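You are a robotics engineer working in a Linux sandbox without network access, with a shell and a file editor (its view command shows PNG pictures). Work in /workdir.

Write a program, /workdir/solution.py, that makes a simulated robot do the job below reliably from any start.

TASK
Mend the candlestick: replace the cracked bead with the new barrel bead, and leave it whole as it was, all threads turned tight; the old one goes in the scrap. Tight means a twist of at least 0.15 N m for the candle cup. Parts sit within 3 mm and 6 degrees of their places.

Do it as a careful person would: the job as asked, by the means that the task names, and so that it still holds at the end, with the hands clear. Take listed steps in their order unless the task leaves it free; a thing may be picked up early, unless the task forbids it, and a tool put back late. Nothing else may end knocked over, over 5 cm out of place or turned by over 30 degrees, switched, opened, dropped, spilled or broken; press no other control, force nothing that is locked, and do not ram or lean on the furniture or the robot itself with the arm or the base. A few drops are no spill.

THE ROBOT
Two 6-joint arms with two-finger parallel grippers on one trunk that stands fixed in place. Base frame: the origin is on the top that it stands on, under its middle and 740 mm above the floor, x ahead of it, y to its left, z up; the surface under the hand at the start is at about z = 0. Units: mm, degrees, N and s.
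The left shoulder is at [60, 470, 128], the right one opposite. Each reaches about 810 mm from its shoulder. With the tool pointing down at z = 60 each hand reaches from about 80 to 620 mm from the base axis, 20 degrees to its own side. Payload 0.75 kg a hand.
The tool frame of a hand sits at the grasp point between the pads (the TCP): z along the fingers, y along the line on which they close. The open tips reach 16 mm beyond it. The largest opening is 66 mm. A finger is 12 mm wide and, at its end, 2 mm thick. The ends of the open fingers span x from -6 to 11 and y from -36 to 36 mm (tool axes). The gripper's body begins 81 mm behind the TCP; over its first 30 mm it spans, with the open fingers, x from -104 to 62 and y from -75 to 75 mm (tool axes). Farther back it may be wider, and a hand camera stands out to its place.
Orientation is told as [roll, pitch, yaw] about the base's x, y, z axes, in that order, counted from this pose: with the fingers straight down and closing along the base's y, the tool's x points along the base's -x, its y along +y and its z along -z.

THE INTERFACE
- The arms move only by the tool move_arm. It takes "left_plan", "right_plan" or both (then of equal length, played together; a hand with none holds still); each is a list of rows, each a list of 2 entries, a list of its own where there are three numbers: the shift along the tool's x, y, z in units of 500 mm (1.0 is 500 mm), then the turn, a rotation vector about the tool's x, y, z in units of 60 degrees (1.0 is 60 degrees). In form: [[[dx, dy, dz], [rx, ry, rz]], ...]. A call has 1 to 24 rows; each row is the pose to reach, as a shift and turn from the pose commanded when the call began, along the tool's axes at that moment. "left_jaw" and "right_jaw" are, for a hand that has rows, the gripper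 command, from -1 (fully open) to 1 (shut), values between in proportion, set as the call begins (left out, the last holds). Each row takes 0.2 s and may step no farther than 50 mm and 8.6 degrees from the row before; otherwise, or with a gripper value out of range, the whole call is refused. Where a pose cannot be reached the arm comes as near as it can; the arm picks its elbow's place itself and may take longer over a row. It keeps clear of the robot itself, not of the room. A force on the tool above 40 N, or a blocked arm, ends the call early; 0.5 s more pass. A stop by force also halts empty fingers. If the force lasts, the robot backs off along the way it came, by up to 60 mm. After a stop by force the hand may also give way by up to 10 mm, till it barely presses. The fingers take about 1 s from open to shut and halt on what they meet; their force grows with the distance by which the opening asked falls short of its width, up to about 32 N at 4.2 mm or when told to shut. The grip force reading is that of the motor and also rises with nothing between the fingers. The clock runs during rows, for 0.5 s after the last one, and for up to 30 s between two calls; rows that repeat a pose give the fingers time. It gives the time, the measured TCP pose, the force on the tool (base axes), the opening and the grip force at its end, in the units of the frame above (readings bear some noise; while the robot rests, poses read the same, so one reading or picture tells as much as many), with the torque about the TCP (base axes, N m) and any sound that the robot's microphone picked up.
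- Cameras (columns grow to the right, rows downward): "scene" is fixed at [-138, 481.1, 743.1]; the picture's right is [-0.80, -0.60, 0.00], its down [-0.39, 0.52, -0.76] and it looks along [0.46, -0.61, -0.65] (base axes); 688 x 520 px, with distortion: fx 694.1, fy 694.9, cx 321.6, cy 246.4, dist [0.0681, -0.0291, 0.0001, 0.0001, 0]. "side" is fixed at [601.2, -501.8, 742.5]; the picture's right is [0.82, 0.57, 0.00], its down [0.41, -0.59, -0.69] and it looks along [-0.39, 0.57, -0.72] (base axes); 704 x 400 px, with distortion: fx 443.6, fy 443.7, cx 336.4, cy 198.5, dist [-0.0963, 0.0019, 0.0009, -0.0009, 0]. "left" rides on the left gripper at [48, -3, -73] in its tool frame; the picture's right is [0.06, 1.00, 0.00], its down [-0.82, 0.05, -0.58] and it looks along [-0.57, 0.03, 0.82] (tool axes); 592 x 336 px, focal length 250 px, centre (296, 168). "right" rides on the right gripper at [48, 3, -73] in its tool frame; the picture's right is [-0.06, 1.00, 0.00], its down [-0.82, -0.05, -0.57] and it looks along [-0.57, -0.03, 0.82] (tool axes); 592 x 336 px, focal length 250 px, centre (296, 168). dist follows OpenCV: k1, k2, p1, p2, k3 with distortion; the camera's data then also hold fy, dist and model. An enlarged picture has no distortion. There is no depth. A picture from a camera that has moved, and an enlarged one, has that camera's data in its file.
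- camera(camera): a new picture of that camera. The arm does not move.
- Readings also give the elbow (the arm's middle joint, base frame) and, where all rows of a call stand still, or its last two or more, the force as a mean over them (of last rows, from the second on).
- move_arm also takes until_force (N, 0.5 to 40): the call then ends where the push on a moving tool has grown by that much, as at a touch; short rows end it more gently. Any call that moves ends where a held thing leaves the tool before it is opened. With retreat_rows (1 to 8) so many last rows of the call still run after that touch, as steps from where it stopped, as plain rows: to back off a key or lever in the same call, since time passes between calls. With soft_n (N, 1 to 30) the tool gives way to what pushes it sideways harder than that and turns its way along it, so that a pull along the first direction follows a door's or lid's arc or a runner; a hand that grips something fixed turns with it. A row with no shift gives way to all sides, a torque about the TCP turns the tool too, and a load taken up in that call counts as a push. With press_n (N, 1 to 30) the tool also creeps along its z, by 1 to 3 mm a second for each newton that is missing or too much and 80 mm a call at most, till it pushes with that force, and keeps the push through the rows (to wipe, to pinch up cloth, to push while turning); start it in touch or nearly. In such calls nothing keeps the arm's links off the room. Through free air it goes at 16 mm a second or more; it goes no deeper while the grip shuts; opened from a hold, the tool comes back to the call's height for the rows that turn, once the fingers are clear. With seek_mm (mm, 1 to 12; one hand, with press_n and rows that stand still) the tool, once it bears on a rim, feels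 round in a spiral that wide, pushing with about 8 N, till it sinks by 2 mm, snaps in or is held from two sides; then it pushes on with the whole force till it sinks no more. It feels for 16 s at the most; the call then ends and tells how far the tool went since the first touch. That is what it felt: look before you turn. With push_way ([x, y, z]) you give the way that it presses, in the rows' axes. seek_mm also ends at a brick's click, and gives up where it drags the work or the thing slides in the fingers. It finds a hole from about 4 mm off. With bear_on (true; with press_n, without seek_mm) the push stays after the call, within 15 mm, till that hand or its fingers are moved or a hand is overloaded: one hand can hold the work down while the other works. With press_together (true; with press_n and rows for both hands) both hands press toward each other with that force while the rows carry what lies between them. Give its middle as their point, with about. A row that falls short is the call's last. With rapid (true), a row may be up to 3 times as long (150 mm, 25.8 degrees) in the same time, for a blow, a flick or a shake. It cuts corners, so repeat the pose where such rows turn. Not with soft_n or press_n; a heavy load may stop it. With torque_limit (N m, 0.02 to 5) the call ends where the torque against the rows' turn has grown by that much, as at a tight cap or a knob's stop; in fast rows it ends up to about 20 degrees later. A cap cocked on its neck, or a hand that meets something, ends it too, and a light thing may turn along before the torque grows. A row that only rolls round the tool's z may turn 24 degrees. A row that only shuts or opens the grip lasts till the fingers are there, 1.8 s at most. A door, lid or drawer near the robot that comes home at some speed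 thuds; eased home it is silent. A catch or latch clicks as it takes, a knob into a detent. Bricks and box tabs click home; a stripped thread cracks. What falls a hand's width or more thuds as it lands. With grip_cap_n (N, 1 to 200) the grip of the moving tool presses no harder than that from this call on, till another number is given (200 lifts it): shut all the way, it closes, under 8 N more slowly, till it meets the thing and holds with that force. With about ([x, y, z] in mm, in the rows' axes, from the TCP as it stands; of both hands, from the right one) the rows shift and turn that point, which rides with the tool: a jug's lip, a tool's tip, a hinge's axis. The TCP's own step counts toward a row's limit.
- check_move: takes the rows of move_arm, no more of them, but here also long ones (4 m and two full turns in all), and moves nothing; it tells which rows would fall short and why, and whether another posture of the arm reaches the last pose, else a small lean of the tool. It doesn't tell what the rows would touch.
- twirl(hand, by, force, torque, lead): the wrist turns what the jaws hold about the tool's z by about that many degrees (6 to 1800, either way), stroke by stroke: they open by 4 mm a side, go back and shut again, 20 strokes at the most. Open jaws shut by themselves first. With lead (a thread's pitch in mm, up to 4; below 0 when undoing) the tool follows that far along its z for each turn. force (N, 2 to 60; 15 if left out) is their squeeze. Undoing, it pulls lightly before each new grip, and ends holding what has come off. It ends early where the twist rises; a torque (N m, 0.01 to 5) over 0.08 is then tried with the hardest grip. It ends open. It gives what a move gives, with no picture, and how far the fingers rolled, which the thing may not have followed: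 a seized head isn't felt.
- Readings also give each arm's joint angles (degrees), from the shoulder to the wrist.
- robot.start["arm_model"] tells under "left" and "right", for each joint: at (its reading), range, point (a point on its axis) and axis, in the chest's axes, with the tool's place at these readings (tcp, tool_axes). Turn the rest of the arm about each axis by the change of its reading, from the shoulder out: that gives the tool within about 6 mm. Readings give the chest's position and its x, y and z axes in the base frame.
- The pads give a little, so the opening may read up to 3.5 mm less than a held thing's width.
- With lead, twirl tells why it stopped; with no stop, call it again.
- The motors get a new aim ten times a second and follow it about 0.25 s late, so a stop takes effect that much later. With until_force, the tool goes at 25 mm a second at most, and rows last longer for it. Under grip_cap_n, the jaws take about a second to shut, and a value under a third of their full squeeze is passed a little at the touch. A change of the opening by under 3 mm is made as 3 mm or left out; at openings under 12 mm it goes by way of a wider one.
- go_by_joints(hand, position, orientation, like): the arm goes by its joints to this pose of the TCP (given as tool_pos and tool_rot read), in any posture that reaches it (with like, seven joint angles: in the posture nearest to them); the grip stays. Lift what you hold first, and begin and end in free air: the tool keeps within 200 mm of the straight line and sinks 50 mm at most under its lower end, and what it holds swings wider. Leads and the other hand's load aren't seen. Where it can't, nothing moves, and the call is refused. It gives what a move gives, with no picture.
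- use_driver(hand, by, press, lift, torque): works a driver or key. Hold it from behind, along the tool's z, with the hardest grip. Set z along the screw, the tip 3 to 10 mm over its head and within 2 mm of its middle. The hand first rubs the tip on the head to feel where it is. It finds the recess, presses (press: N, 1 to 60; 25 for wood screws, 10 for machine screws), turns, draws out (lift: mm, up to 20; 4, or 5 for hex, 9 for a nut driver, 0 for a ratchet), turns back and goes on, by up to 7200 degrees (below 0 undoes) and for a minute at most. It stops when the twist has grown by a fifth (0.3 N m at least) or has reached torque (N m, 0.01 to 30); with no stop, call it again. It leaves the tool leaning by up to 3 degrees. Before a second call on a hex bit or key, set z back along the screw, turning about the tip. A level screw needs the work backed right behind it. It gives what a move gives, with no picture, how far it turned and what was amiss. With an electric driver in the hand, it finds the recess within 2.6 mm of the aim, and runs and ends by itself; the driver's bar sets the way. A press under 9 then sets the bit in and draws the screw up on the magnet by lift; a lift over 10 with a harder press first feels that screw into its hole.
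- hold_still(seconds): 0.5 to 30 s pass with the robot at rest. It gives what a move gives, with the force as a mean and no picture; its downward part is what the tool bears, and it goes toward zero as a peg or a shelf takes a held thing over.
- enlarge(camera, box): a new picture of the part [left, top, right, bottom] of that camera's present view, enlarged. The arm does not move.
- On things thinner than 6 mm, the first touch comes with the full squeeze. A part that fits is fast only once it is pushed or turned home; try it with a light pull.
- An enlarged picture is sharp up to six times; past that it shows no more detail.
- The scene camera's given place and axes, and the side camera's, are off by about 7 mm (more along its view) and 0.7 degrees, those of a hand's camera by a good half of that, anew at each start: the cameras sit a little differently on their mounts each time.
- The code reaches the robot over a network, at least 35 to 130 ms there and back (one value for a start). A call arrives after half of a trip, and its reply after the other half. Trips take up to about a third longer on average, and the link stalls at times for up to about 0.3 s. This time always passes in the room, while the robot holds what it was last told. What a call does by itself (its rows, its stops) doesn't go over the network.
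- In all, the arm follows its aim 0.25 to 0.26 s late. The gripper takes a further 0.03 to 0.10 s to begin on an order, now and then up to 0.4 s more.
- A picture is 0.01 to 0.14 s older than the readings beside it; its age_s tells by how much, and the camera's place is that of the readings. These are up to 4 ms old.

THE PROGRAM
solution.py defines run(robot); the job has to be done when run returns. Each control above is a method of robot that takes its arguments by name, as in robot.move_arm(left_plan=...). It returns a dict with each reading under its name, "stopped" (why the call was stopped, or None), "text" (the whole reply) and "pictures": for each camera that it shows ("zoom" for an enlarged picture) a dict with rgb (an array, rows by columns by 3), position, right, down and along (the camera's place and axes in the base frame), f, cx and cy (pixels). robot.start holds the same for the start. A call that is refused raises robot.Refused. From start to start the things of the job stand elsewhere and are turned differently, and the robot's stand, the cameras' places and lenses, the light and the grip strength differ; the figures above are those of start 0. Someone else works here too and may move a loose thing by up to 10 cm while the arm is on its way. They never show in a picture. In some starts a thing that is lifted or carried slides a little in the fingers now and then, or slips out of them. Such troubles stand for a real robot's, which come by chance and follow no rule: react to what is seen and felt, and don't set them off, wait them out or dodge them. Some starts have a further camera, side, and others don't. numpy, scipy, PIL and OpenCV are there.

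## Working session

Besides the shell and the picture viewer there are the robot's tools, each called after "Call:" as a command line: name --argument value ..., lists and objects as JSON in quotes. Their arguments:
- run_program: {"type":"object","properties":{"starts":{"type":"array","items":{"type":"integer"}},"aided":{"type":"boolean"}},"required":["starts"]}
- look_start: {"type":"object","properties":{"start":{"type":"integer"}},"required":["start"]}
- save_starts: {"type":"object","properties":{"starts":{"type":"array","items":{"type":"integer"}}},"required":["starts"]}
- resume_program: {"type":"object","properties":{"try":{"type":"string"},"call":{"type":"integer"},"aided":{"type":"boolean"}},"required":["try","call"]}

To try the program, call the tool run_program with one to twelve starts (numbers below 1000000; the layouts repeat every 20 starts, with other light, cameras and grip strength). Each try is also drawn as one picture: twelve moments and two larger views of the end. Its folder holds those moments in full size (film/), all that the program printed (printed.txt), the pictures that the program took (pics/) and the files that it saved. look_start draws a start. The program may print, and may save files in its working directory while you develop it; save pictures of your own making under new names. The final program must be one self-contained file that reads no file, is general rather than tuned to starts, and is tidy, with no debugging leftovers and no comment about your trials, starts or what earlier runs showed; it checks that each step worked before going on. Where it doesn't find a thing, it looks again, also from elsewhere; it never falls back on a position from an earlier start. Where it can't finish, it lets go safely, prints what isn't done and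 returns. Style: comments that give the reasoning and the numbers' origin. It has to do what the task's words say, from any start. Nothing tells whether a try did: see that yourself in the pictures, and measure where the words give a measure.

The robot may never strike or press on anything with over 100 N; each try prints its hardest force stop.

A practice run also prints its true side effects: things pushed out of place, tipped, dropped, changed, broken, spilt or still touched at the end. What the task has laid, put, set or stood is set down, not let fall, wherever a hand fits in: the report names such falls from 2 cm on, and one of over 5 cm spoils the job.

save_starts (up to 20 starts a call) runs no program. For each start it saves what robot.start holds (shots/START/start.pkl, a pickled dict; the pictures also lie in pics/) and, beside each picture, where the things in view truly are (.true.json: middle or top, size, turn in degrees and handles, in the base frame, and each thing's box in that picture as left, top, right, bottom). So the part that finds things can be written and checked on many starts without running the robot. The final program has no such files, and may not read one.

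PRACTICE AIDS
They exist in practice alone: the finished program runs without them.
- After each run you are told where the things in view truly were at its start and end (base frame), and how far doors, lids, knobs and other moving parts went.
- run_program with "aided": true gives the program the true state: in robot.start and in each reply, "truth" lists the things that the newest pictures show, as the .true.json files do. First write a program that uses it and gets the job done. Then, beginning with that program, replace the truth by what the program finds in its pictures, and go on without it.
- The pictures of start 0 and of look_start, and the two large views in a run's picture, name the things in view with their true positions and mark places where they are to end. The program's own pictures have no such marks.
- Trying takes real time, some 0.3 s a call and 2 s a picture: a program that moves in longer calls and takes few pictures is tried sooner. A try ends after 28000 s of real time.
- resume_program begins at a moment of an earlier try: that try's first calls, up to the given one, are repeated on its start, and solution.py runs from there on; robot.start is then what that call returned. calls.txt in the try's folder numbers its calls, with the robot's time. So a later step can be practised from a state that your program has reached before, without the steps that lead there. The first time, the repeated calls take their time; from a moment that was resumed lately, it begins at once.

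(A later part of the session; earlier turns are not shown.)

Call:
run_program --starts '[147,148,149,150,152,153,155,156,157,158,160,161]'

```text
start 147: the program ran to its end; ended at 756 s after 507 calls; force stops 1, the hardest at 40 N; side effects: none; picture: runs/056_start147/film.png
truly, at the start (base frame, mm): green ball bead middle [355.0, -140.0, 46.0], turned -90.0 degrees; brass spacer middle [355.0, -140.0, 68.0], turned -90.0 degrees; barrel bead middle [204.0, 17.0, 15.0], turned -54.0 degrees; brass spacer middle [355.0, -140.0, 110.0], turned -90.0 degrees; orange ball bead middle [355.0, -140.0, 129.0], turned -90.0 degrees; purple cone bead middle [355.0, -140.0, 153.0], turned -90.0 degrees; drip pan middle [355.0, -140.0, 170.0], turned -90.0 degrees; candle cup middle [355.0, -140.0, 188.0], turned -90.0 degrees; cracked bead middle [355.0, -140.0, 89.0], turned -90.0 degrees; scrap top [415.0, 60.0, 4.0], turned -90.0 degrees; round stone middle [303.0, 460.0, 14.0], turned -90.0 degrees; square stone middle [243.0, 460.0, 13.0], turned -73.0 degrees; square stone middle [303.0, 402.0, 13.0], turned -101.0 degrees; stone board middle [273.0, 460.0, 3.0], turned -90.0 degrees; oval stone middle [243.0, 402.0, 14.0], turned -112.0 degrees; candlestick foot middle [355.0, -140.0, 88.0], turned -90.0 degrees
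truly, at the end (base frame, mm): green ball bead middle [355.0, -140.0, 46.0], turned -90.0 degrees; brass spacer middle [355.0, -140.0, 68.0], turned -91.0 degrees; barrel bead middle [356.0, -140.0, 89.0], turned -80.0 degrees; brass spacer middle [355.0, -139.0, 110.0], turned -93.0 degrees; orange ball bead middle [356.0, -140.0, 129.0], turned -79.0 degrees; purple cone bead middle [356.0, -140.0, 153.0], turned -92.0 degrees; drip pan middle [356.0, -140.0, 170.0], turned -91.0 degrees; candle cup middle [355.0, -140.0, 188.0], turned -141.0 degrees; cracked bead middle [416.0, 62.0, 19.0], turned -122.0 degrees; scrap top [415.0, 60.0, 4.0], turned -90.0 degrees; oval stone middle [243.0, 402.0, 14.0], turned -112.0 degrees; square stone middle [303.0, 402.0, 13.0], turned -101.0 degrees; square stone middle [243.0, 460.0, 13.0], turned -73.0 degrees; bead board middle [350.0, -355.0, 3.0], turned -90.0 degrees; stone board middle [273.0, 460.0, 3.0], turned -90.0 degrees; round stone middle [303.0, 460.0, 14.0], turned -90.0 degrees
Setback in "put on the orange bead": the orange bead is not where it was
Setback in "put on the orange bead": the right arm was stopped: stopped in row 15 (left hand): the force on the tool passed its limit at 40 N (the readings are from after the stop); the commanded pose is now the measured one
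The candlestick is mended.

start 148: the program ran to its end; ended at 613 s after 439 calls; force stops 0; side effects: none; picture: runs/056_start148/film.png
truly, at the start (base frame, mm): green ball bead middle [355.0, -90.0, 46.0], turned -90.0 degrees; brass spacer middle [355.0, -90.0, 68.0], turned -90.0 degrees; barrel bead middle [413.0, 24.0, 15.0], turned -178.0 degrees; brass spacer middle [355.0, -90.0, 110.0], turned -90.0 degrees; orange ball bead middle [355.0, -90.0, 129.0], turned -90.0 degrees; purple cone bead middle [355.0, -90.0, 153.0], turned -90.0 degrees; drip pan middle [355.0, -90.0, 170.0], turned -90.0 degrees; candle cup middle [355.0, -90.0, 188.0], turned -90.0 degrees; cracked bead middle [355.0, -90.0, 89.0], turned -90.0 degrees; scrap top [244.0, 80.0, 4.0], turned 93.0 degrees; scrap tray middle [244.0, 80.0, 11.0], turned 93.0 degrees; candlestick foot middle [355.0, -90.0, 88.0], turned -90.0 degrees; bead board middle [350.0, -305.0, 3.0], turned -90.0 degrees; leaflet middle [590.0, -26.0, 133.0], turned -88.0 degrees
truly, at the end (base frame, mm): green ball bead middle [355.0, -91.0, 46.0], turned -91.0 degrees; brass spacer middle [355.0, -91.0, 68.0], turned -91.0 degrees; barrel bead middle [355.0, -90.0, 89.0], turned -140.0 degrees; brass spacer middle [356.0, -90.0, 110.0], turned -92.0 degrees; orange ball bead middle [356.0, -90.0, 129.0], turned -92.0 degrees; purple cone bead middle [355.0, -90.0, 153.0], turned -91.0 degrees; drip pan middle [356.0, -91.0, 170.0], turned -92.0 degrees; candle cup middle [355.0, -90.0, 188.0], turned -122.0 degrees; cracked bead middle [246.0, 78.0, 19.0], turned -131.0 degrees; scrap top [244.0, 80.0, 4.0], turned 93.0 degrees; oval stone middle [243.0, 452.0, 14.0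], turned -112.0 degrees; bead board middle [350.0, -306.0, 3.0], turned -90.0 degrees; square stone middle [303.0, 452.0, 13.0], turned -101.0 degrees; square stone middle [243.0, 510.0, 13.0], turned -73.0 degrees; stone board middle [273.0, 510.0, 3.0], turned -90.0 degrees; round stone middle [303.0, 510.0, 14.0], turned -90.0 degrees
The candlestick is mended.

start 149: the program ran to its end; ended at 635 s after 427 calls; force stops 0; side effects: none; picture: runs/056_start149/film.png
truly, at the start (base frame, mm): green ball bead middle [305.0, -90.0, 46.0], turned -90.0 degrees; brass spacer middle [305.0, -90.0, 68.0], turned -90.0 degrees; barrel bead middle [202.0, 162.0, 15.0], turned 70.0 degrees; brass spacer middle [305.0, -90.0, 110.0], turned -90.0 degrees; orange ball bead middle [305.0, -90.0, 129.0], turned -90.0 degrees; purple cone bead middle [305.0, -90.0, 153.0], turned -90.0 degrees; drip pan middle [305.0, -90.0, 170.0], turned -90.0 degrees; candle cup middle [305.0, -90.0, 188.0], turned -90.0 degrees; cracked bead middle [305.0, -90.0, 89.0], turned -90.0 degrees; scrap top [365.0, 110.0, 4.0], turned -90.0 degrees; candlestick foot middle [305.0, -90.0, 88.0], turned -90.0 degrees; scrap tray middle [365.0, 110.0, 11.0], turned -90.0 degrees; bead board middle [300.0, -305.0, 3.0], turned -90.0 degrees; leaflet middle [552.0, -106.0, 133.0], turned -87.0 degrees
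truly, at the end (base frame, mm): green ball bead middle [305.0, -91.0, 46.0], turned -91.0 degrees; brass spacer middle [305.0, -91.0, 68.0], turned -91.0 degrees; barrel bead middle [306.0, -90.0, 89.0], turned 47.0 degrees; brass spacer middle [306.0, -90.0, 110.0], turned -90.0 degrees; orange ball bead middle [306.0, -90.0, 129.0], turned -91.0 degrees; purple cone bead middle [306.0, -90.0, 153.0], turned -91.0 degrees; drip pan middle [306.0, -90.0, 170.0], turned -92.0 degrees; candle cup middle [305.0, -91.0, 188.0], turned -110.0 degrees; cracked bead middle [370.0, 107.0, 19.0], turned -135.0 degrees; scrap top [365.0, 110.0, 4.0], turned -90.0 degrees; bead board middle [300.0, -305.0, 3.0], turned -90.0 degrees; square stone middle [253.0, 452.0, 13.0], turned -101.0 degrees; stone board middle [223.0, 510.0, 3.0], turned -90.0 degrees; candlestick foot middle [305.0, -91.0, 88.0], turned -91.0 degrees; scrap tray middle [365.0, 110.0, 11.0], turned -90.0 degrees; jewel box lid middle [375.0, 510.0, 23.0], turned -90.0 degrees
The candlestick is mended.

start 150: the program ran to its end; ended at 722 s after 487 calls; force stops 0; side effects: none; picture: runs/056_start150/film.png
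truly, at the start (base frame, mm): green ball bead middle [355.0, -140.0, 46.0], turned -90.0 degrees; brass spacer middle [355.0, -140.0, 68.0], turned -90.0 degrees; barrel bead middle [222.0, -88.0, 15.0], turned -7.0 degrees; brass spacer middle [355.0, -140.0, 110.0], turned -90.0 degrees; orange ball bead middle [355.0, -140.0, 129.0], turned -90.0 degrees; purple cone bead middle [355.0, -140.0, 153.0], turned -90.0 degrees; drip pan middle [355.0, -140.0, 170.0], turned -90.0 degrees; candle cup middle [355.0, -140.0, 188.0], turned -90.0 degrees; cracked bead middle [355.0, -140.0, 89.0], turned -90.0 degrees; scrap top [415.0, 60.0, 4.0], turned -90.0 degrees; candlestick foot middle [355.0, -140.0, 88.0], turned -90.0 degrees; round stone middle [303.0, 460.0, 14.0], turned -90.0 degrees; square stone middle [243.0, 460.0, 13.0], turned -73.0 degrees; square stone middle [303.0, 402.0, 13.0], turned -101.0 degrees; stone board middle [273.0, 460.0, 3.0], turned -90.0 degrees; oval stone middle [243.0, 402.0, 14.0], turned -112.0 degrees
truly, at the end (base frame, mm): green ball bead middle [355.0, -140.0, 46.0], turned -90.0 degrees; brass spacer middle [355.0, -140.0, 68.0], turned -90.0 degrees; barrel bead middle [356.0, -140.0, 89.0], turned -27.0 degrees; brass spacer middle [356.0, -139.0, 110.0], turned -90.0 degrees; orange ball bead middle [355.0, -140.0, 129.0], turned -90.0 degrees; purple cone bead middle [355.0, -139.0, 153.0], turned -99.0 degrees; drip pan middle [355.0, -139.0, 170.0], turned -127.0 degrees; candle cup middle [355.0, -140.0, 188.0], turned -112.0 degrees; cracked bead middle [410.0, 55.0, 19.0], turned -142.0 degrees; scrap top [415.0, 60.0, 4.0], turned -90.0 degrees; oval stone middle [243.0, 402.0, 14.0], turned -112.0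 degrees; square stone middle [303.0, 402.0, 13.0], turned -101.0 degrees; square stone middle [243.0, 460.0, 13.0], turned -73.0 degrees; bead board middle [350.0, -355.0, 3.0], turned -90.0 degrees; stone board middle [273.0, 460.0, 3.0], turned -90.0 degrees; round stone middle [303.0, 460.0, 14.0], turned -90.0 degrees
Setback in "take off the drip pan": the right arm was stopped: stopped in row 7 (right hand): the held thing left the tool; the commanded pose is now the measured one
The candlestick is mended.

start 152: the program ran to its end; ended at 654 s after 464 calls; force stops 0; side effects: none; picture: runs/056_start152/film.png
truly, at the start (base frame, mm): green ball bead middle [355.0, -90.0, 46.0], turned -90.0 degrees; brass spacer middle [355.0, -90.0, 68.0], turned -90.0 degrees; barrel bead middle [321.0, 113.0, 15.0], turned -103.0 degrees; brass spacer middle [355.0, -90.0, 110.0], turned -90.0 degrees; orange ball bead middle [355.0, -90.0, 129.0], turned -90.0 degrees; purple cone bead middle [355.0, -90.0, 153.0], turned -90.0 degrees; drip pan middle [355.0, -90.0, 170.0], turned -90.0 degrees; candle cup middle [355.0, -90.0, 188.0], turned -90.0 degrees; cracked bead middle [355.0, -90.0, 89.0], turned -90.0 degrees; scrap top [415.0, 110.0, 4.0], turned -90.0 degrees; candlestick foot middle [355.0, -90.0, 88.0], turned -90.0 degrees; bead board middle [350.0, -305.0, 3.0], turned -90.0 degrees; scrap tray middle [415.0, 110.0, 11.0], turned -90.0 degrees; leaflet middle [604.0, -127.0, 133.0], turned -87.0 degrees
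truly, at the end (base frame, mm): green ball bead middle [355.0, -90.0, 46.0], turned -91.0 degrees; brass spacer middle [355.0, -90.0, 68.0], turned -91.0 degrees; barrel bead middle [356.0, -90.0, 89.0], turned -117.0 degrees; brass spacer middle [356.0, -90.0, 110.0], turned -92.0 degrees; orange ball bead middle [356.0, -90.0, 129.0], turned -91.0 degrees; purple cone bead middle [356.0, -90.0, 153.0], turned -96.0 degrees; drip pan middle [356.0, -90.0, 170.0], turned -92.0 degrees; candle cup middle [355.0, -90.0, 188.0], turned -119.0 degrees; cracked bead middle [411.0, 107.0, 19.0], turned -106.0 degrees; scrap top [415.0, 110.0, 4.0], turned -90.0 degrees; oval stone middle [243.0, 452.0, 14.0], turned -112.0 degrees; bead board middle [350.0, -305.0, 3.0], turned -90.0 degrees; square stone middle [303.0, 452.0, 13.0], turned -101.0 degrees; square stone middle [243.0, 510.0, 13.0], turned -73.0 degrees; stone board middle [273.0, 510.0, 3.0], turned -90.0 degrees; round stone middle [303.0, 510.0, 14.0], turned -90.0 degrees
Setback in "take off the spacer": the right arm was stopped: stopped in row 7 (right hand): the held thing left the tool; the commanded pose is now the measured one
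The candlestick is mended.

start 153: the program ran to its end; ended at 602 s after 431 calls; force stops 0; side effects: none; picture: runs/056_start153/film.png
truly, at the start (base frame, mm): green ball bead middle [355.0, -90.0, 46.0], turned -90.0 degrees; brass spacer middle [355.0, -90.0, 68.0], turned -90.0 degrees; barrel bead middle [264.0, -100.0, 15.0], turned -124.0 degrees; brass spacer middle [355.0, -90.0, 110.0], turned -90.0 degrees; orange ball bead middle [355.0, -90.0, 129.0], turned -90.0 degrees; purple cone bead middle [355.0, -90.0, 153.0], turned -90.0 degrees; drip pan middle [355.0, -90.0, 170.0], turned -90.0 degrees; candle cup middle [355.0, -90.0, 188.0], turned -90.0 degrees; cracked bead middle [355.0, -90.0, 89.0], turned -90.0 degrees; scrap top [196.0, 71.0, 4.0], turned -94.0 degrees; scrap tray middle [196.0, 71.0, 11.0], turned -94.0 degrees; candlestick foot middle [355.0, -90.0, 88.0], turned -90.0 degrees; bead board middle [350.0, -305.0, 3.0], turned -90.0 degrees; leaflet middle [600.0, -56.0, 133.0], turned -87.0 degrees
truly, at the end (base frame, mm): green ball bead middle [355.0, -91.0, 46.0], turned -90.0 degrees; brass spacer middle [355.0, -91.0, 68.0], turned -91.0 degrees; barrel bead middle [356.0, -91.0, 89.0], turned -94.0 degrees; brass spacer middle [356.0, -90.0, 110.0], turned -92.0 degrees; orange ball bead middle [356.0, -90.0, 129.0], turned -92.0 degrees; purple cone bead middle [355.0, -90.0, 153.0], turned -92.0 degrees; drip pan middle [356.0, -90.0, 170.0], turned -92.0 degrees; candle cup middle [355.0, -91.0, 188.0], turned -125.0 degrees; cracked bead middle [197.0, 68.0, 19.0], turned -127.0 degrees; scrap top [196.0, 71.0, 4.0], turned -94.0 degrees; oval stone middle [243.0, 452.0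, 14.0], turned -112.0 degrees; bead board middle [350.0, -305.0, 3.0], turned -90.0 degrees; square stone middle [303.0, 452.0, 13.0], turned -101.0 degrees; square stone middle [243.0, 510.0, 13.0], turned -73.0 degrees; scrap tray middle [196.0, 71.0, 11.0], turned -94.0 degrees; stone board middle [273.0, 510.0, 3.0], turned -90.0 degrees
The candlestick is mended.

start 155: the program ran to its end; ended at 624 s after 447 calls; force stops 0; side effects: none; picture: runs/056_start155/film.png
truly, at the start (base frame, mm): green ball bead middle [355.0, -140.0, 46.0], turned -90.0 degrees; brass spacer middle [355.0, -140.0, 68.0], turned -90.0 degrees; barrel bead middle [219.0, 74.0, 15.0], turned 5.0 degrees; brass spacer middle [355.0, -140.0, 110.0], turned -90.0 degrees; orange ball bead middle [355.0, -140.0, 129.0], turned -90.0 degrees; purple cone bead middle [355.0, -140.0, 153.0], turned -90.0 degrees; drip pan middle [355.0, -140.0, 170.0], turned -90.0 degrees; candle cup middle [355.0, -140.0, 188.0], turned -90.0 degrees; cracked bead middle [355.0, -140.0, 89.0], turned -90.0 degrees; scrap top [325.0, 106.0, 4.0], turned 8.0 degrees; candlestick foot middle [355.0, -140.0, 88.0], turned -90.0 degrees; scrap tray middle [325.0, 106.0, 11.0], turned 8.0 degrees; bead board middle [350.0, -355.0, 3.0], turned -90.0 degrees; leaflet middle [586.0, -109.0, 133.0], turned -91.0 degrees
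truly, at the end (base frame, mm): green ball bead middle [355.0, -140.0, 46.0], turned -90.0 degrees; brass spacer middle [355.0, -140.0, 68.0], turned -90.0 degrees; barrel bead middle [356.0, -140.0, 89.0], turned -21.0 degrees; brass spacer middle [356.0, -139.0, 110.0], turned -94.0 degrees; orange ball bead middle [356.0, -139.0, 129.0], turned -90.0 degrees; purple cone bead middle [355.0, -139.0, 153.0], turned -91.0 degrees; drip pan middle [356.0, -139.0, 170.0], turned -91.0 degrees; candle cup middle [355.0, -140.0, 188.0], turned -119.0 degrees; cracked bead middle [322.0, 105.0, 19.0], turned -52.0 degrees; scrap top [325.0, 106.0, 4.0], turned 8.0 degrees; oval stone middle [243.0, 402.0, 14.0], turned -112.0 degrees; square stone middle [303.0, 402.0, 13.0], turned -101.0 degrees; square stone middle [243.0, 460.0, 13.0], turned -73.0 degrees; bead board middle [350.0, -355.0, 3.0], turned -90.0 degrees; stone board middle [273.0, 460.0, 3.0], turned -90.0 degrees; round stone middle [303.0, 460.0, 14.0], turned -90.0 degrees
Setback in "take off the orange bead": the right arm was stopped: stopped in row 9 (right hand): the held thing left the tool; the commanded pose is now the measured one
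The candlestick is mended.

start 156: the program ran to its end; ended at 764 s after 500 calls; force stops 0; side effects: none; picture: runs/056_start156/film.png
truly, at the start (base frame, mm): green ball bead middle [305.0, -140.0, 46.0], turned -90.0 degrees; brass spacer middle [305.0, -140.0, 68.0], turned -90.0 degrees; barrel bead middle [374.0, -94.0, 15.0], turned 59.0 degrees; brass spacer middle [305.0, -140.0, 110.0], turned -90.0 degrees; orange ball bead middle [305.0, -140.0, 129.0], turned -90.0 degrees; purple cone bead middle [305.0, -140.0, 153.0], turned -90.0 degrees; drip pan middle [305.0, -140.0, 170.0], turned -90.0 degrees; candle cup middle [305.0, -140.0, 188.0], turned -90.0 degrees; cracked bead middle [305.0, -140.0, 89.0], turned -90.0 degrees; scrap top [198.0, 12.0, 4.0], turned 171.0 degrees; bead board middle [300.0, -355.0, 3.0], turned -90.0 degrees; round stone middle [253.0, 460.0, 14.0], turned -90.0 degrees; square stone middle [253.0, 402.0, 13.0], turned -101.0 degrees; jewel box lid middle [375.0, 460.0, 23.0], turned -90.0 degrees; square stone middle [193.0, 460.0, 13.0], turned -73.0 degrees; stone board middle [223.0, 460.0, 3.0], turned -90.0 degrees
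truly, at the end (base frame, mm): green ball bead middle [305.0, -140.0, 46.0], turned -90.0 degrees; brass spacer middle [305.0, -140.0, 68.0], turned -90.0 degrees; barrel bead middle [305.0, -139.0, 89.0], turned 21.0 degrees; brass spacer middle [306.0, -139.0, 110.0], turned -91.0 degrees; orange ball bead middle [306.0, -140.0, 129.0], turned -91.0 degrees; purple cone bead middle [306.0, -139.0, 153.0], turned -92.0 degrees; drip pan middle [306.0, -140.0, 170.0], turned -129.0 degrees; candle cup middle [305.0, -140.0, 188.0], turned -97.0 degrees; cracked bead middle [194.0, 10.0, 19.0], turned -69.0 degrees; scrap top [198.0, 12.0, 4.0], turned 171.0 degrees; oval stone middle [193.0, 402.0, 14.0], turned -112.0 degrees; bead board middle [300.0, -355.0, 3.0], turned -90.0 degrees; square stone middle [253.0, 402.0, 13.0], turned -101.0 degrees; square stone middle [193.0, 460.0, 13.0], turned -73.0 degrees; round stone middle [253.0, 460.0, 14.0], turned -90.0 degrees; stone board middle [223.0, 460.0, 3.0], turned -90.0 degrees
Setback in "put on the drip pan": the right arm was stopped: stopped in row 6 (right hand): the held thing left the tool; the commanded pose is now the measured one
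The candlestick is mended.

start 157: the program ran to its end; ended at 603 s after 433 calls; force stops 0; side effects: none; picture: runs/056_start157/film.png
truly, at the start (base frame, mm): green ball bead middle [355.0, -140.0, 46.0], turned -90.0 degrees; brass spacer middle [355.0, -140.0, 68.0], turned -90.0 degrees; barrel bead middle [236.0, -115.0, 15.0], turned -19.0 degrees; brass spacer middle [355.0, -140.0, 110.0], turned -90.0 degrees; orange ball bead middle [355.0, -140.0, 129.0], turned -90.0 degrees; purple cone bead middle [355.0, -140.0, 153.0], turned -90.0 degrees; drip pan middle [355.0, -140.0, 170.0], turned -90.0 degrees; candle cup middle [355.0, -140.0, 188.0], turned -90.0 degrees; cracked bead middle [355.0, -140.0, 89.0], turned -90.0 degrees; scrap top [270.0, 26.0, 4.0], turned -89.0 degrees; bead board middle [350.0, -355.0, 3.0], turned -90.0 degrees; round stone middle [303.0, 460.0, 14.0], turned -90.0 degrees; square stone middle [243.0, 460.0, 13.0], turned -73.0 degrees; square stone middle [303.0, 402.0, 13.0], turned -101.0 degrees; stone board middle [273.0, 460.0, 3.0], turned -90.0 degrees; oval stone middle [243.0, 402.0, 14.0], turned -112.0 degrees
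truly, at the end (base frame, mm): green ball bead middle [355.0, -140.0, 46.0], turned -91.0 degrees; brass spacer middle [355.0, -140.0, 68.0], turned -91.0 degrees; barrel bead middle [356.0, -140.0, 89.0], turned -35.0 degrees; brass spacer middle [355.0, -140.0, 110.0], turned -91.0 degrees; orange ball bead middle [356.0, -140.0, 129.0], turned -92.0 degrees; purple cone bead middle [356.0, -140.0, 153.0], turned -92.0 degrees; drip pan middle [356.0, -140.0, 170.0], turned -91.0 degrees; candle cup middle [355.0, -140.0, 188.0], turned -111.0 degrees; cracked bead middle [272.0, 28.0, 19.0], turned -131.0 degrees; scrap top [270.0, 26.0, 4.0], turned -88.0 degrees; oval stone middle [243.0, 402.0, 14.0], turned -112.0 degrees; square stone middle [303.0, 402.0, 13.0], turned -101.0 degrees; square stone middle [243.0, 460.0, 13.0], turned -73.0 degrees; bead board middle [350.0, -355.0, 3.0], turned -90.0 degrees; stone board middle [273.0, 460.0, 3.0], turned -90.0 degrees; round stone middle [303.0, 460.0, 14.0], turned -90.0 degrees
The candlestick is mended.

start 158: the program ran to its end; ended at 634 s after 434 calls; force stops 0; side effects: none; picture: runs/056_start158/film.png
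truly, at the start (base frame, mm): green ball bead middle [355.0, -90.0, 46.0], turned -90.0 degrees; brass spacer middle [355.0, -90.0, 68.0], turned -90.0 degrees; barrel bead middle [276.0, -23.0, 15.0], turned -18.0 degrees; brass spacer middle [355.0, -90.0, 110.0], turned -90.0 degrees; orange ball bead middle [355.0, -90.0, 129.0], turned -90.0 degrees; purple cone bead middle [355.0, -90.0, 153.0], turned -90.0 degrees; drip pan middle [355.0, -90.0, 170.0], turned -90.0 degrees; candle cup middle [355.0, -90.0, 188.0], turned -90.0 degrees; cracked bead middle [355.0, -90.0, 89.0], turned -90.0 degrees; scrap top [386.0, 89.0, 4.0], turned -158.0 degrees; candlestick foot middle [355.0, -90.0, 88.0], turned -90.0 degrees; scrap tray middle [386.0, 89.0, 11.0], turned -158.0 degrees; bead board middle [350.0, -305.0, 3.0], turned -90.0 degrees; leaflet middle [613.0, -41.0, 133.0], turned -90.0 degrees
truly, at the end (base frame, mm): green ball bead middle [357.0, -94.0, 46.0], turned -94.0 degrees; brass spacer middle [357.0, -94.0, 68.0], turned -94.0 degrees; barrel bead middle [358.0, -93.0, 89.0], turned -35.0 degrees; brass spacer middle [358.0, -93.0, 110.0], turned -96.0 degrees; orange ball bead middle [358.0, -93.0, 129.0], turned -97.0 degrees; purple cone bead middle [358.0, -94.0, 153.0], turned -95.0 degrees; drip pan middle [358.0, -94.0, 170.0], turned -95.0 degrees; candle cup middle [357.0, -94.0, 188.0], turned -125.0 degrees; cracked bead middle [387.0, 85.0, 19.0], turned -53.0 degrees; scrap top [386.0, 89.0, 4.0], turned -158.0 degrees; oval stone middle [243.0, 452.0, 14.0], turned -112.0 degrees; bead board middle [351.0, -304.0, 3.0], turned -90.0 degrees; square stone middle [303.0, 452.0, 13.0], turned -101.0 degrees; square stone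 middle [243.0, 510.0, 13.0], turned -73.0 degrees; stone board middle [273.0, 510.0, 3.0], turned -90.0 degrees; round stone middle [303.0, 510.0, 14.0], turned -90.0 degrees
The candlestick is mended.

start 160: the program ran to its end; ended at 638 s after 449 calls; force stops 0; side effects: none; picture: runs/056_start160/film.png
truly, at the start (base frame, mm): green ball bead middle [305.0, -40.0, 46.0], turned -90.0 degrees; brass spacer middle [305.0, -40.0, 68.0], turned -90.0 degrees; barrel bead middle [264.0, 175.0, 15.0], turned -21.0 degrees; brass spacer middle [305.0, -40.0, 110.0], turned -90.0 degrees; orange ball bead middle [305.0, -40.0, 129.0], turned -90.0 degrees; purple cone bead middle [305.0, -40.0, 153.0], turned -90.0 degrees; drip pan middle [305.0, -40.0, 170.0], turned -90.0 degrees; candle cup middle [305.0, -40.0, 188.0], turned -90.0 degrees; cracked bead middle [305.0, -40.0, 89.0], turned -90.0 degrees; scrap top [365.0, 160.0, 4.0], turned -90.0 degrees; candlestick foot middle [305.0, -40.0, 88.0], turned -90.0 degrees; scrap tray middle [365.0, 160.0, 11.0], turned -90.0 degrees; leaflet middle [547.0, -82.0, 133.0], turned -89.0 degrees; bead board middle [300.0, -255.0, 3.0], turned -90.0 degrees
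truly, at the end (base frame, mm): green ball bead middle [305.0, -40.0, 46.0], turned -90.0 degrees; brass spacer middle [305.0, -40.0, 68.0], turned -90.0 degrees; barrel bead middle [305.0, -40.0, 89.0], turned -34.0 degrees; brass spacer middle [305.0, -39.0, 110.0], turned -90.0 degrees; orange ball bead middle [306.0, -40.0, 129.0], turned -90.0 degrees; purple cone bead middle [305.0, -39.0, 153.0], turned -91.0 degrees; drip pan middle [305.0, -39.0, 170.0], turned -91.0 degrees; candle cup middle [305.0, -40.0, 188.0], turned -143.0 degrees; cracked bead middle [365.0, 159.0, 19.0], turned 1.0 degrees; scrap top [365.0, 160.0, 4.0], turned -90.0 degrees; bead board middle [300.0, -255.0, 3.0], turned -90.0 degrees; oval stone middle [193.0, 502.0, 14.0], turned -112.0 degrees; square stone middle [253.0, 502.0, 13.0], turned -101.0 degrees; scrap tray middle [365.0, 160.0, 11.0], turned -90.0 degrees; square stone middle [193.0, 560.0, 13.0], turned -73.0 degrees; round stone middle [253.0, 560.0, 14.0], turned -90.0 degrees
The candlestick is mended.

start 161: the program ran to its end; ended at 952 s after 592 calls; force stops 0; side effects: none; picture: runs/056_start161/film.png
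truly, at the start (base frame, mm): green ball bead middle [355.0, 10.0, 46.0], turned -90.0 degrees; brass spacer middle [355.0, 10.0, 68.0], turned -90.0 degrees; barrel bead middle [321.0, 133.0, 15.0], turned 75.0 degrees; brass spacer middle [355.0, 10.0, 110.0], turned -90.0 degrees; orange ball bead middle [355.0, 10.0, 129.0], turned -90.0 degrees; purple cone bead middle [355.0, 10.0, 153.0], turned -90.0 degrees; drip pan middle [355.0, 10.0, 170.0], turned -90.0 degrees; candle cup middle [355.0, 10.0, 188.0], turned -90.0 degrees; cracked bead middle [355.0, 10.0, 89.0], turned -90.0 degrees; scrap top [415.0, 210.0, 4.0], turned -90.0 degrees; candlestick foot middle [355.0, 10.0, 88.0], turned -90.0 degrees; scrap tray middle [415.0, 210.0, 11.0], turned -90.0 degrees; bead board middle [350.0, -205.0, 3.0], turned -90.0 degrees; leaflet middle [612.0, 22.0, 133.0], turned -90.0 degrees
truly, at the end (base frame, mm): green ball bead middle [356.0, 11.0, 46.0], turned -90.0 degrees; brass spacer middle [356.0, 11.0, 68.0], turned -90.0 degrees; barrel bead middle [357.0, 12.0, 89.0], turned 86.0 degrees; brass spacer middle [357.0, 12.0, 110.0], turned -90.0 degrees; orange ball bead middle [357.0, 12.0, 129.0], turned -91.0 degrees; purple cone bead middle [357.0, 12.0, 153.0], turned -90.0 degrees; drip pan middle [357.0, 12.0, 170.0], turned -90.0 degrees; candle cup middle [356.0, 11.0, 188.0], turned 162.0 degrees; cracked bead middle [416.0, 212.0, 19.0], turned 2.0 degrees; scrap top [415.0, 210.0, 4.0], turned -90.0 degrees; bead board middle [350.0, -205.0, 3.0], turned -90.0 degrees; scrap tray middle [415.0, 210.0, 11.0], turned -90.0 degrees; oval stone middle [243.0, 552.0, 14.0], turned -112.0 degrees; square stone middle [303.0, 552.0,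 13.0], turned -101.0 degrees; square stone middle [243.0, 610.0, 13.0], turned -73.0 degrees; stone board middle [273.0, 610.0, 3.0], turned -90.0 degrees
Setback in "put on the candle cup": the candle cup is not where it was
The candlestick is mended.
```

View /workdir/runs/056_start147/film.png

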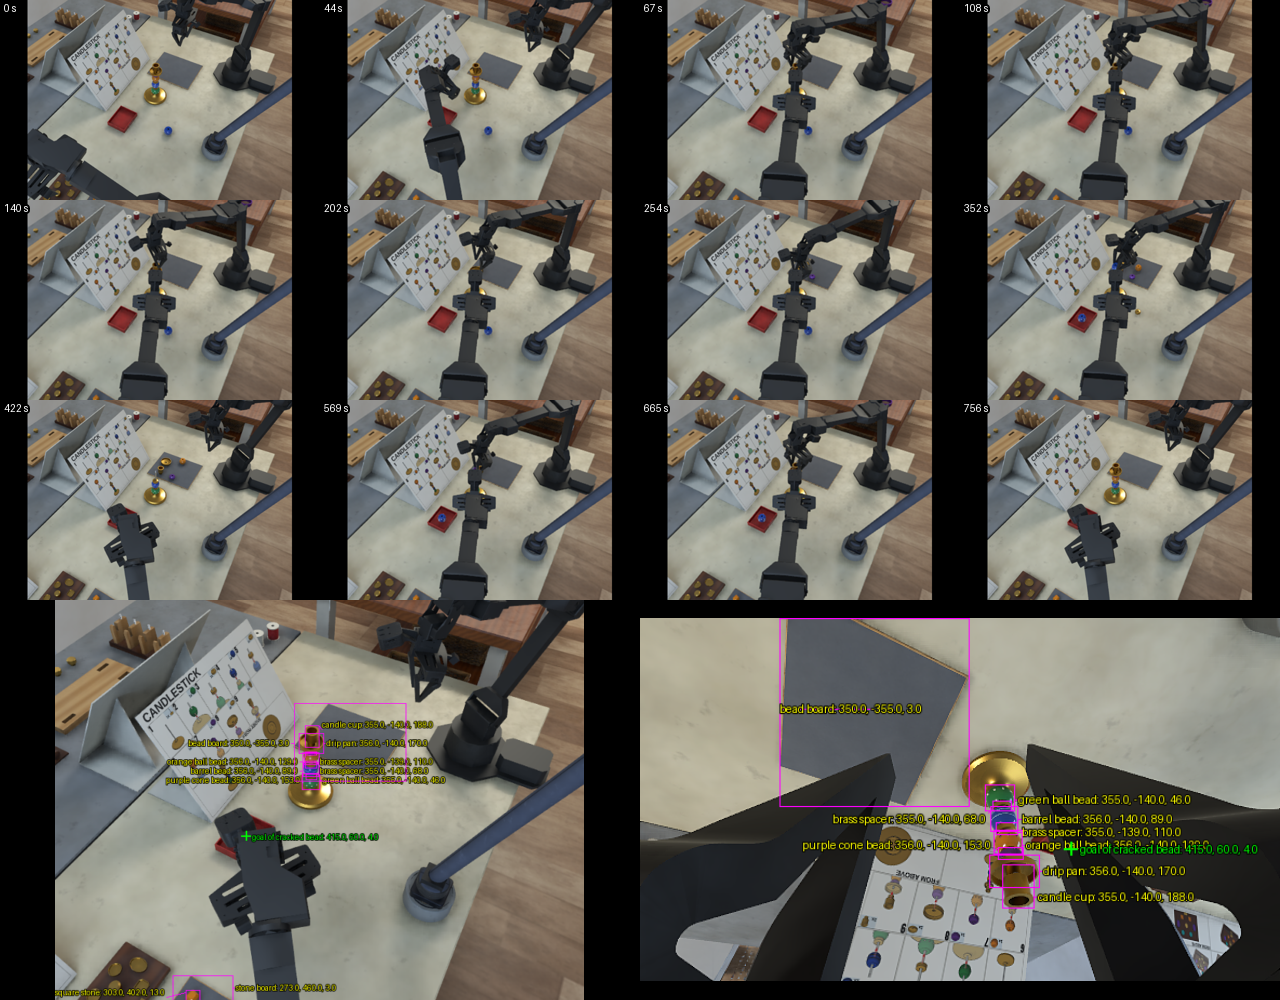

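```bash
cd /workdir; ls runs/056_start147 runs/056_start147/film; ls runs/056_start147/pics | wc -l; grep -n -i "stop\|force" runs/056_start147/calls.txt; cat runs/056_start147/printed.txt; cat src/c_arm.py | sed -n 136,300p
```

```text
runs/056_start147:
calls.txt
film
film.png
pics
printed.txt
solution.py

runs/056_start147/film:
00_0s.png
01_44s.png
02_67s.png
03_108s.png
04_140s.png
05_202s.png
06_254s.png
07_352s.png
08_422s.png
09_569s.png
10_665s.png
11_756s.png
346
Setback in "put on the orange bead": the orange bead is not where it was
Setback in "put on the orange bead": the right arm was stopped: stopped in row 15 (left hand): the force on the tool passed its limit at 40 N (the readings are from after the stop); the commanded pose is now the measured one
The candlestick is mended.
    # -- readings

    def read(self, reply):
        self.reply, self.opening = reply, reply[self.name + '_grip_width']
        told = self.solve(np.array(reply[self.name + '_tool_pos']), from_rpy(*reply[self.name + '_tool_rot']),
                          np.array(reply[self.name + '_joint angles'])[JOINTS] * DEG)[0]
        if abs(told + self.bias - self.q).max() > 0.5 * DEG:
            self.belief.reset(self.remainder, 0, [0.08 * DEG] * 3 + [0.3] * 3)
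            self.belief.widen(self.offsets, 0.01 * DEG)
        self.q = told + self.bias

    def read_view(self, view):
        """A picture carries the camera's place, which is a fresher reading of the arm."""
        tool = view.given_axes @ self.lens_axes.T
        q = self.solve(view.given_place - tool @ self.lens, tool, self.q)[0]
        note('reread', self, q)
        self.q, self.bias = q, self.bias + 0.25 * (q - self.q)

    def twist(self):
        """Torque (N m) about the vertical, from the last joint alone, as the others' friction is far greater.

        It is above zero when turning clockwise is resisted.
        """
        along = self.chain(self.q)[1][:, 2]
        return along @ self.reply[self.name + '_ft_torque'] / along[2]

    # -- moving

    def lag_terms(self, q, way):
        weight = self.weight_on(q)
        return np.c_[weight, -way, -way * abs(weight[1]), np.ones(6)]

    def command_for(self, q, way):
        """The command at which the joints come to rest at q, each arriving the given way (-1, 0, 1)."""
        return q - (self.lag * self.lag_terms(q, way)).sum(1)

    def learn_lag(self):
        terms = self.lag_terms(self.q, self.way)
        self.lag_cov[:, 3, 3] += (0.04 * DEG) ** 2
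        for j in np.flatnonzero(self.way):
            spread = self.lag_cov[j] @ terms[j]
            gain = spread / (terms[j] @ spread + (0.1 * DEG) ** 2)
            self.lag[j] += gain * (self.q[j] - self.command[j] - self.lag[j] @ terms[j])
            self.lag_cov[j] -= np.outer(gain, spread)

    def take_reply(self, reply):
        self.read(reply)
        self.other.read(reply)
        note('move', self, reply)

    def anchor(self):
        """Rows count from the commanded pose, which isn't told at the start or after a stop: sets it outright."""
        self.way = np.zeros(6)
        self.command = self.command_for(self.q, self.way)
        tcp, tool = self.chain(self.command)[:2]
        try:
            self.take_reply(self.robot.go_by_joints(hand=self.name, position=tcp.tolist(), orientation=to_rpy(tool),
                                                    like=np.insert(self.command / DEG, 2, 0).tolist()))
        except self.robot.Refused:
            self.lag_cov[:, 3, 3] += (0.5 * DEG) ** 2

    def send(self, commands, **options):
        """Plays commanded joint angles as rows."""
        for first in range(0, len(commands), 24):
            tcp, tool = self.chain(self.command)[:2]
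            rows = []
            for q in commands[first:first + 24]:
                at, axes = self.chain(q)[:2]
                rows.append([(tool.T @ (at - tcp) / 500).tolist(), (rotvec(tool.T @ axes) / (60 * DEG)).tolist()])
            reply = self.robot.move_arm(**{self.name + '_plan': rows, self.name + '_jaw': self.jaw}, **options)
            self.command = q
            self.take_reply(reply)
            if reply['stopped'] or 'short by' in reply['text']:
                self.anchor()
                raise Setback('the %s arm was stopped: %s' % (self.name, reply['stopped'] or 'out of reach'))

    def follow(self, path, free=True):
        """Goes through joint readings, one a row, leading each joint by its friction band."""
        commands, last = [], self.q
        for q in path:
            moves = abs(q - last) > 0.06 * DEG
            self.way = np.where(moves, np.sign(q - last), self.way)
            last = np.where(moves, q, last)
            commands.append(self.command_for(q, self.way))
        self.send(self.paced(commands + commands[-1:]))
        if free:
            self.learn_lag()

    def paced(self, commands):
        """Splits steps that would pass a row's limits of 50 mm and 8.6 degrees."""
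        out, last = [], self.command
        for q in commands:
            (a, a_axes), (b, b_axes) = self.chain(last)[:2], self.chain(q)[:2]
            count = int(max(norm(b - a) / 44, norm(rotvec(a_axes.T @ b_axes)) / (7.5 * DEG))) + 1
            out += [last + (q - last) * k / count for k in range(1, count + 1)]
            last = q
        return out

    def swing(self, postures):
        """Goes through postures by the joints, easing in and out of each so as not to cut corners."""
        path = []
        for a, b in zip([self.q] + postures, postures):
            count = int(max(norm(self.chain(b)[0] - self.chain(a)[0]) / 30, abs(b - a).max() / (5.5 * DEG))) + 2
            t = np.arange(1, count + 1) / count
            path += [a + (b - a) * k for k in 0.3 * t + 0.7 * t * t * (3 - 2 * t)]
        self.follow(path)

    def glide(self, tcp, tool, step=10, free=True):
        """Goes along a straight line, slowing at the end so as not to overshoot."""
        at, axes = self.pose()
        remainder = at - self.true_chain(self.q)[0]
        turn = rotvec(tool @ axes.T)
        length, left = max(norm(tcp - at), 120 * norm(turn)), [0.0, 1.0]
        while left[-1] < length:
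            left.append(left[-1] + min(step, left[-1] + 1))
        path = [self.q]
        for t in 1 - np.array(left[-2::-1]) / left[-1]:
            q, miss = self.readings_for(at + t * (tcp - at) - remainder, rotation(t * turn) @ axes, path[-1])
            if miss > 0.5:
                raise Setback('the %s arm cannot reach that far' % self.name)
            path.append(q)
        self.follow(path[1:], free)

    def shift(self, by, **options):
        tcp, tool = self.pose()
        self.glide(tcp + by, tool, **options)

    def settle(self, tcp, tool, within, tries=3):
        """Goes to a pose and corrects it until it is met within so many mm, sideways; height may be twice as far off."""
        for _ in range(tries):
            self.glide(tcp, tool)
            if norm((self.pose()[0] - tcp) * [1, 1, 0.5]) < within:
                break

    def relax(self, q=None):
        """Sets each command in the middle of its friction band, so that the arm neither creeps nor pushes."""
        self.way = np.zeros(6)
        self.send(self.paced([self.command_for(self.q if q is None else q, self.way)]))

    def press_down(self, depth):
        """Aims some mm below what the hand rests on; the soft arm then presses with about 1.3 N a mm."""
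        tcp, tool = self.true_chain(self.q)[:2]
        self.relax(self.readings_for(tcp - depth * UP, tool, self.q)[0])

    def roll_to(self, angle):
        """Turns the last joint alone to an angle in degrees; such rows may step 24 degrees."""
        goal = np.r_[self.command[:5], angle * DEG]
        count = int(abs(goal[5] - self.command[5]) / (23 * DEG)) + 1
        self.send([self.command + (goal - self.command) * min(k / count, 1) for k in range(1, count + 2)])

    def open_to(self, opening):
        """Sets the opening for the next move."""
        self.jaw = float(np.clip(1 - 2 * opening / FULL_OPENING, -1, 1))

    def set_jaws(self, opening, squeeze=FULL_GRIP):
        """Opens or shuts the jaws where the hand stands."""
        self.open_to(opening)
        self.send([self.command], grip_cap_n=squeeze)
```

```bash
cd /workdir && grep -n "go_by" runs/056_start147/calls.txt; awk '$2>385 && $2<500' runs/056_start147/calls.txt | tr '\n' ';'; ls runs/056_start147/pics | grep png | tr '\n' ' '; cat runs/056_start147/pics/$(ls runs/056_start147/pics | grep json | tail -1)
```

```text
1:1 0.9 s go_by_joints
2:2 1.7 s go_by_joints
322:322 515.9 s go_by_joints
245 385.7 s move_arm;246 389.0 s move_arm;247 389.8 s move_arm;248 389.9 s enlarge;249 390.0 s enlarge;250 391.9 s move_arm;251 393.1 s move_arm;252 394.4 s move_arm;253 395.5 s move_arm;254 397.6 s move_arm;255 397.7 s enlarge;256 397.8 s enlarge;257 401.1 s move_arm;258 402.8 s move_arm;259 404.6 s move_arm;260 407.0 s move_arm;261 407.1 s enlarge;262 407.2 s enlarge;263 411.6 s move_arm;264 411.7 s enlarge;265 412.7 s move_arm;266 413.6 s move_arm;267 416.8 s move_arm;268 420.1 s move_arm;269 420.2 s enlarge;270 420.3 s enlarge;271 420.4 s enlarge;272 420.5 s enlarge;273 421.5 s camera;274 421.7 s camera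;275 421.8 s camera;276 421.9 s camera;277 422.1 s enlarge;278 422.2 s enlarge;279 424.9 s move_arm;280 425.1 s enlarge;281 425.2 s enlarge;282 437.1 s move_arm;283 437.1 s camera;284 437.3 s camera;285 437.4 s camera;286 437.5 s camera;287 437.7 s enlarge;288 437.9 s enlarge;289 439.9 s move_arm;290 443.7 s move_arm;291 443.8 s enlarge;292 443.9 s enlarge;293 463.0 s move_arm;294 465.1 s move_arm;295 465.2 s enlarge;296 465.3 s enlarge;297 467.9 s move_arm;298 471.9 s move_arm;299 472.0 s enlarge;300 472.1 s enlarge;301 481.6 s move_arm;302 484.3 s move_arm;303 484.4 s camera;304 484.5 s camera;305 484.6 s camera;306 484.7 s camera;307 484.9 s enlarge;308 485.1 s enlarge;309 486.9 s move_arm;310 490.8 s move_arm;311 490.9 s enlarge;312 491.0 s enlarge;000_left.png 000_right.png 000_scene.png 000_side.png 003_zoom.png 006_zoom.png 007_zoom.png 009_zoom.png 010_zoom.png 013_zoom.png 015_zoom.png 019_zoom.png 021_zoom.png 025_zoom.png 026_zoom.png 029_zoom.png 032_zoom.png 034_scene.png 035_side.png 036_left.png 037_right.png 038_zoom.png 039_zoom.png 040_zoom.png 045_zoom.png 053_zoom.png 064_zoom.png 075_zoom.png 085_zoom.png 097_zoom.png 108_zoom.png 109_zoom.png 110_zoom.png 111_zoom.png 114_zoom.png 118_zoom.png 128_zoom.png 140_zoom.png 141_zoom.png 142_zoom.png 143_zoom.png 145_zoom.png 152_zoom.png 155_zoom.png 160_zoom.png 163_zoom.png 168_zoom.png 171_zoom.png 176_zoom.png 179_zoom.png 184_zoom.png 186_zoom.png 192_zoom.png 194_zoom.png 201_zoom.png 203_zoom.png 209_zoom.png 212_zoom.png 218_zoom.png 220_zoom.png 226_zoom.png 228_zoom.png 235_zoom.png 237_zoom.png 238_right.png 243_zoom.png 246_zoom.png 252_zoom.png 256_zoom.png 257_zoom.png 263_zoom.png 264_zoom.png 269_zoom.png 270_zoom.png 274_zoom.png 280_zoom.png 284_zoom.png 285_zoom.png 292_zoom.png 293_zoom.png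 298_zoom.png 299_zoom.png 301_zoom.png 307_zoom.png 308_zoom.png 309_zoom.png 310_zoom.png 311_scene.png 312_side.png 313_left.png 314_right.png 315_zoom.png 316_zoom.png 318_zoom.png 319_zoom.png 321_scene.png 322_side.png 323_left.png 324_right.png 325_zoom.png 326_zoom.png 329_zoom.png 330_zoom.png 334_zoom.png 335_zoom.png 338_zoom.png 339_zoom.png 342_scene.png 343_side.png 344_left.png 345_right.png 346_zoom.png 347_zoom.png 350_zoom.png 351_zoom.png 353_zoom.png 360_zoom.png 365_zoom.png 367_zoom.png 368_zoom.png 369_zoom.png 373_zoom.png 374_zoom.png 380_zoom.png 381_zoom.png 387_zoom.png 388_zoom.png 390_zoom.png 397_zoom.png 399_zoom.png 400_zoom.png 404_zoom.png 405_zoom.png 410_zoom.png 411_zoom.png 413_zoom.png 418_zoom.png 420_zoom.png 421_zoom.png 427_zoom.png 428_zoom.png 432_zoom.png 433_zoom.png 436_zoom.png 441_zoom.png 443_zoom.png 444_zoom.png 448_zoom.png 449_zoom.png 451_zoom.png 452_zoom.png 454_zoom.png 458_zoom.png 466_zoom.png 475_zoom.png 483_zoom.png 494_zoom.png 495_zoom.png 496_zoom.png 497_zoom.png 500_zoom.png 504_zoom.png 539_zoom.png 540_zoom.png 541_zoom.png 542_zoom.png 544_zoom.png 546_zoom.png 547_zoom.png 548_zoom.png 549_zoom.png 550_zoom.png 551_zoom.png {"position": [282.3, 197.1, 267.9], "right": [0.714, 0.6965, 0.0717], "down": [0.5396, -0.6126, 0.5775], "along": [0.4463, -0.3736, -0.8132], "f": 1104.2, "cx": 304.8, "cy": 114.9, "age_s": 0.045}
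```

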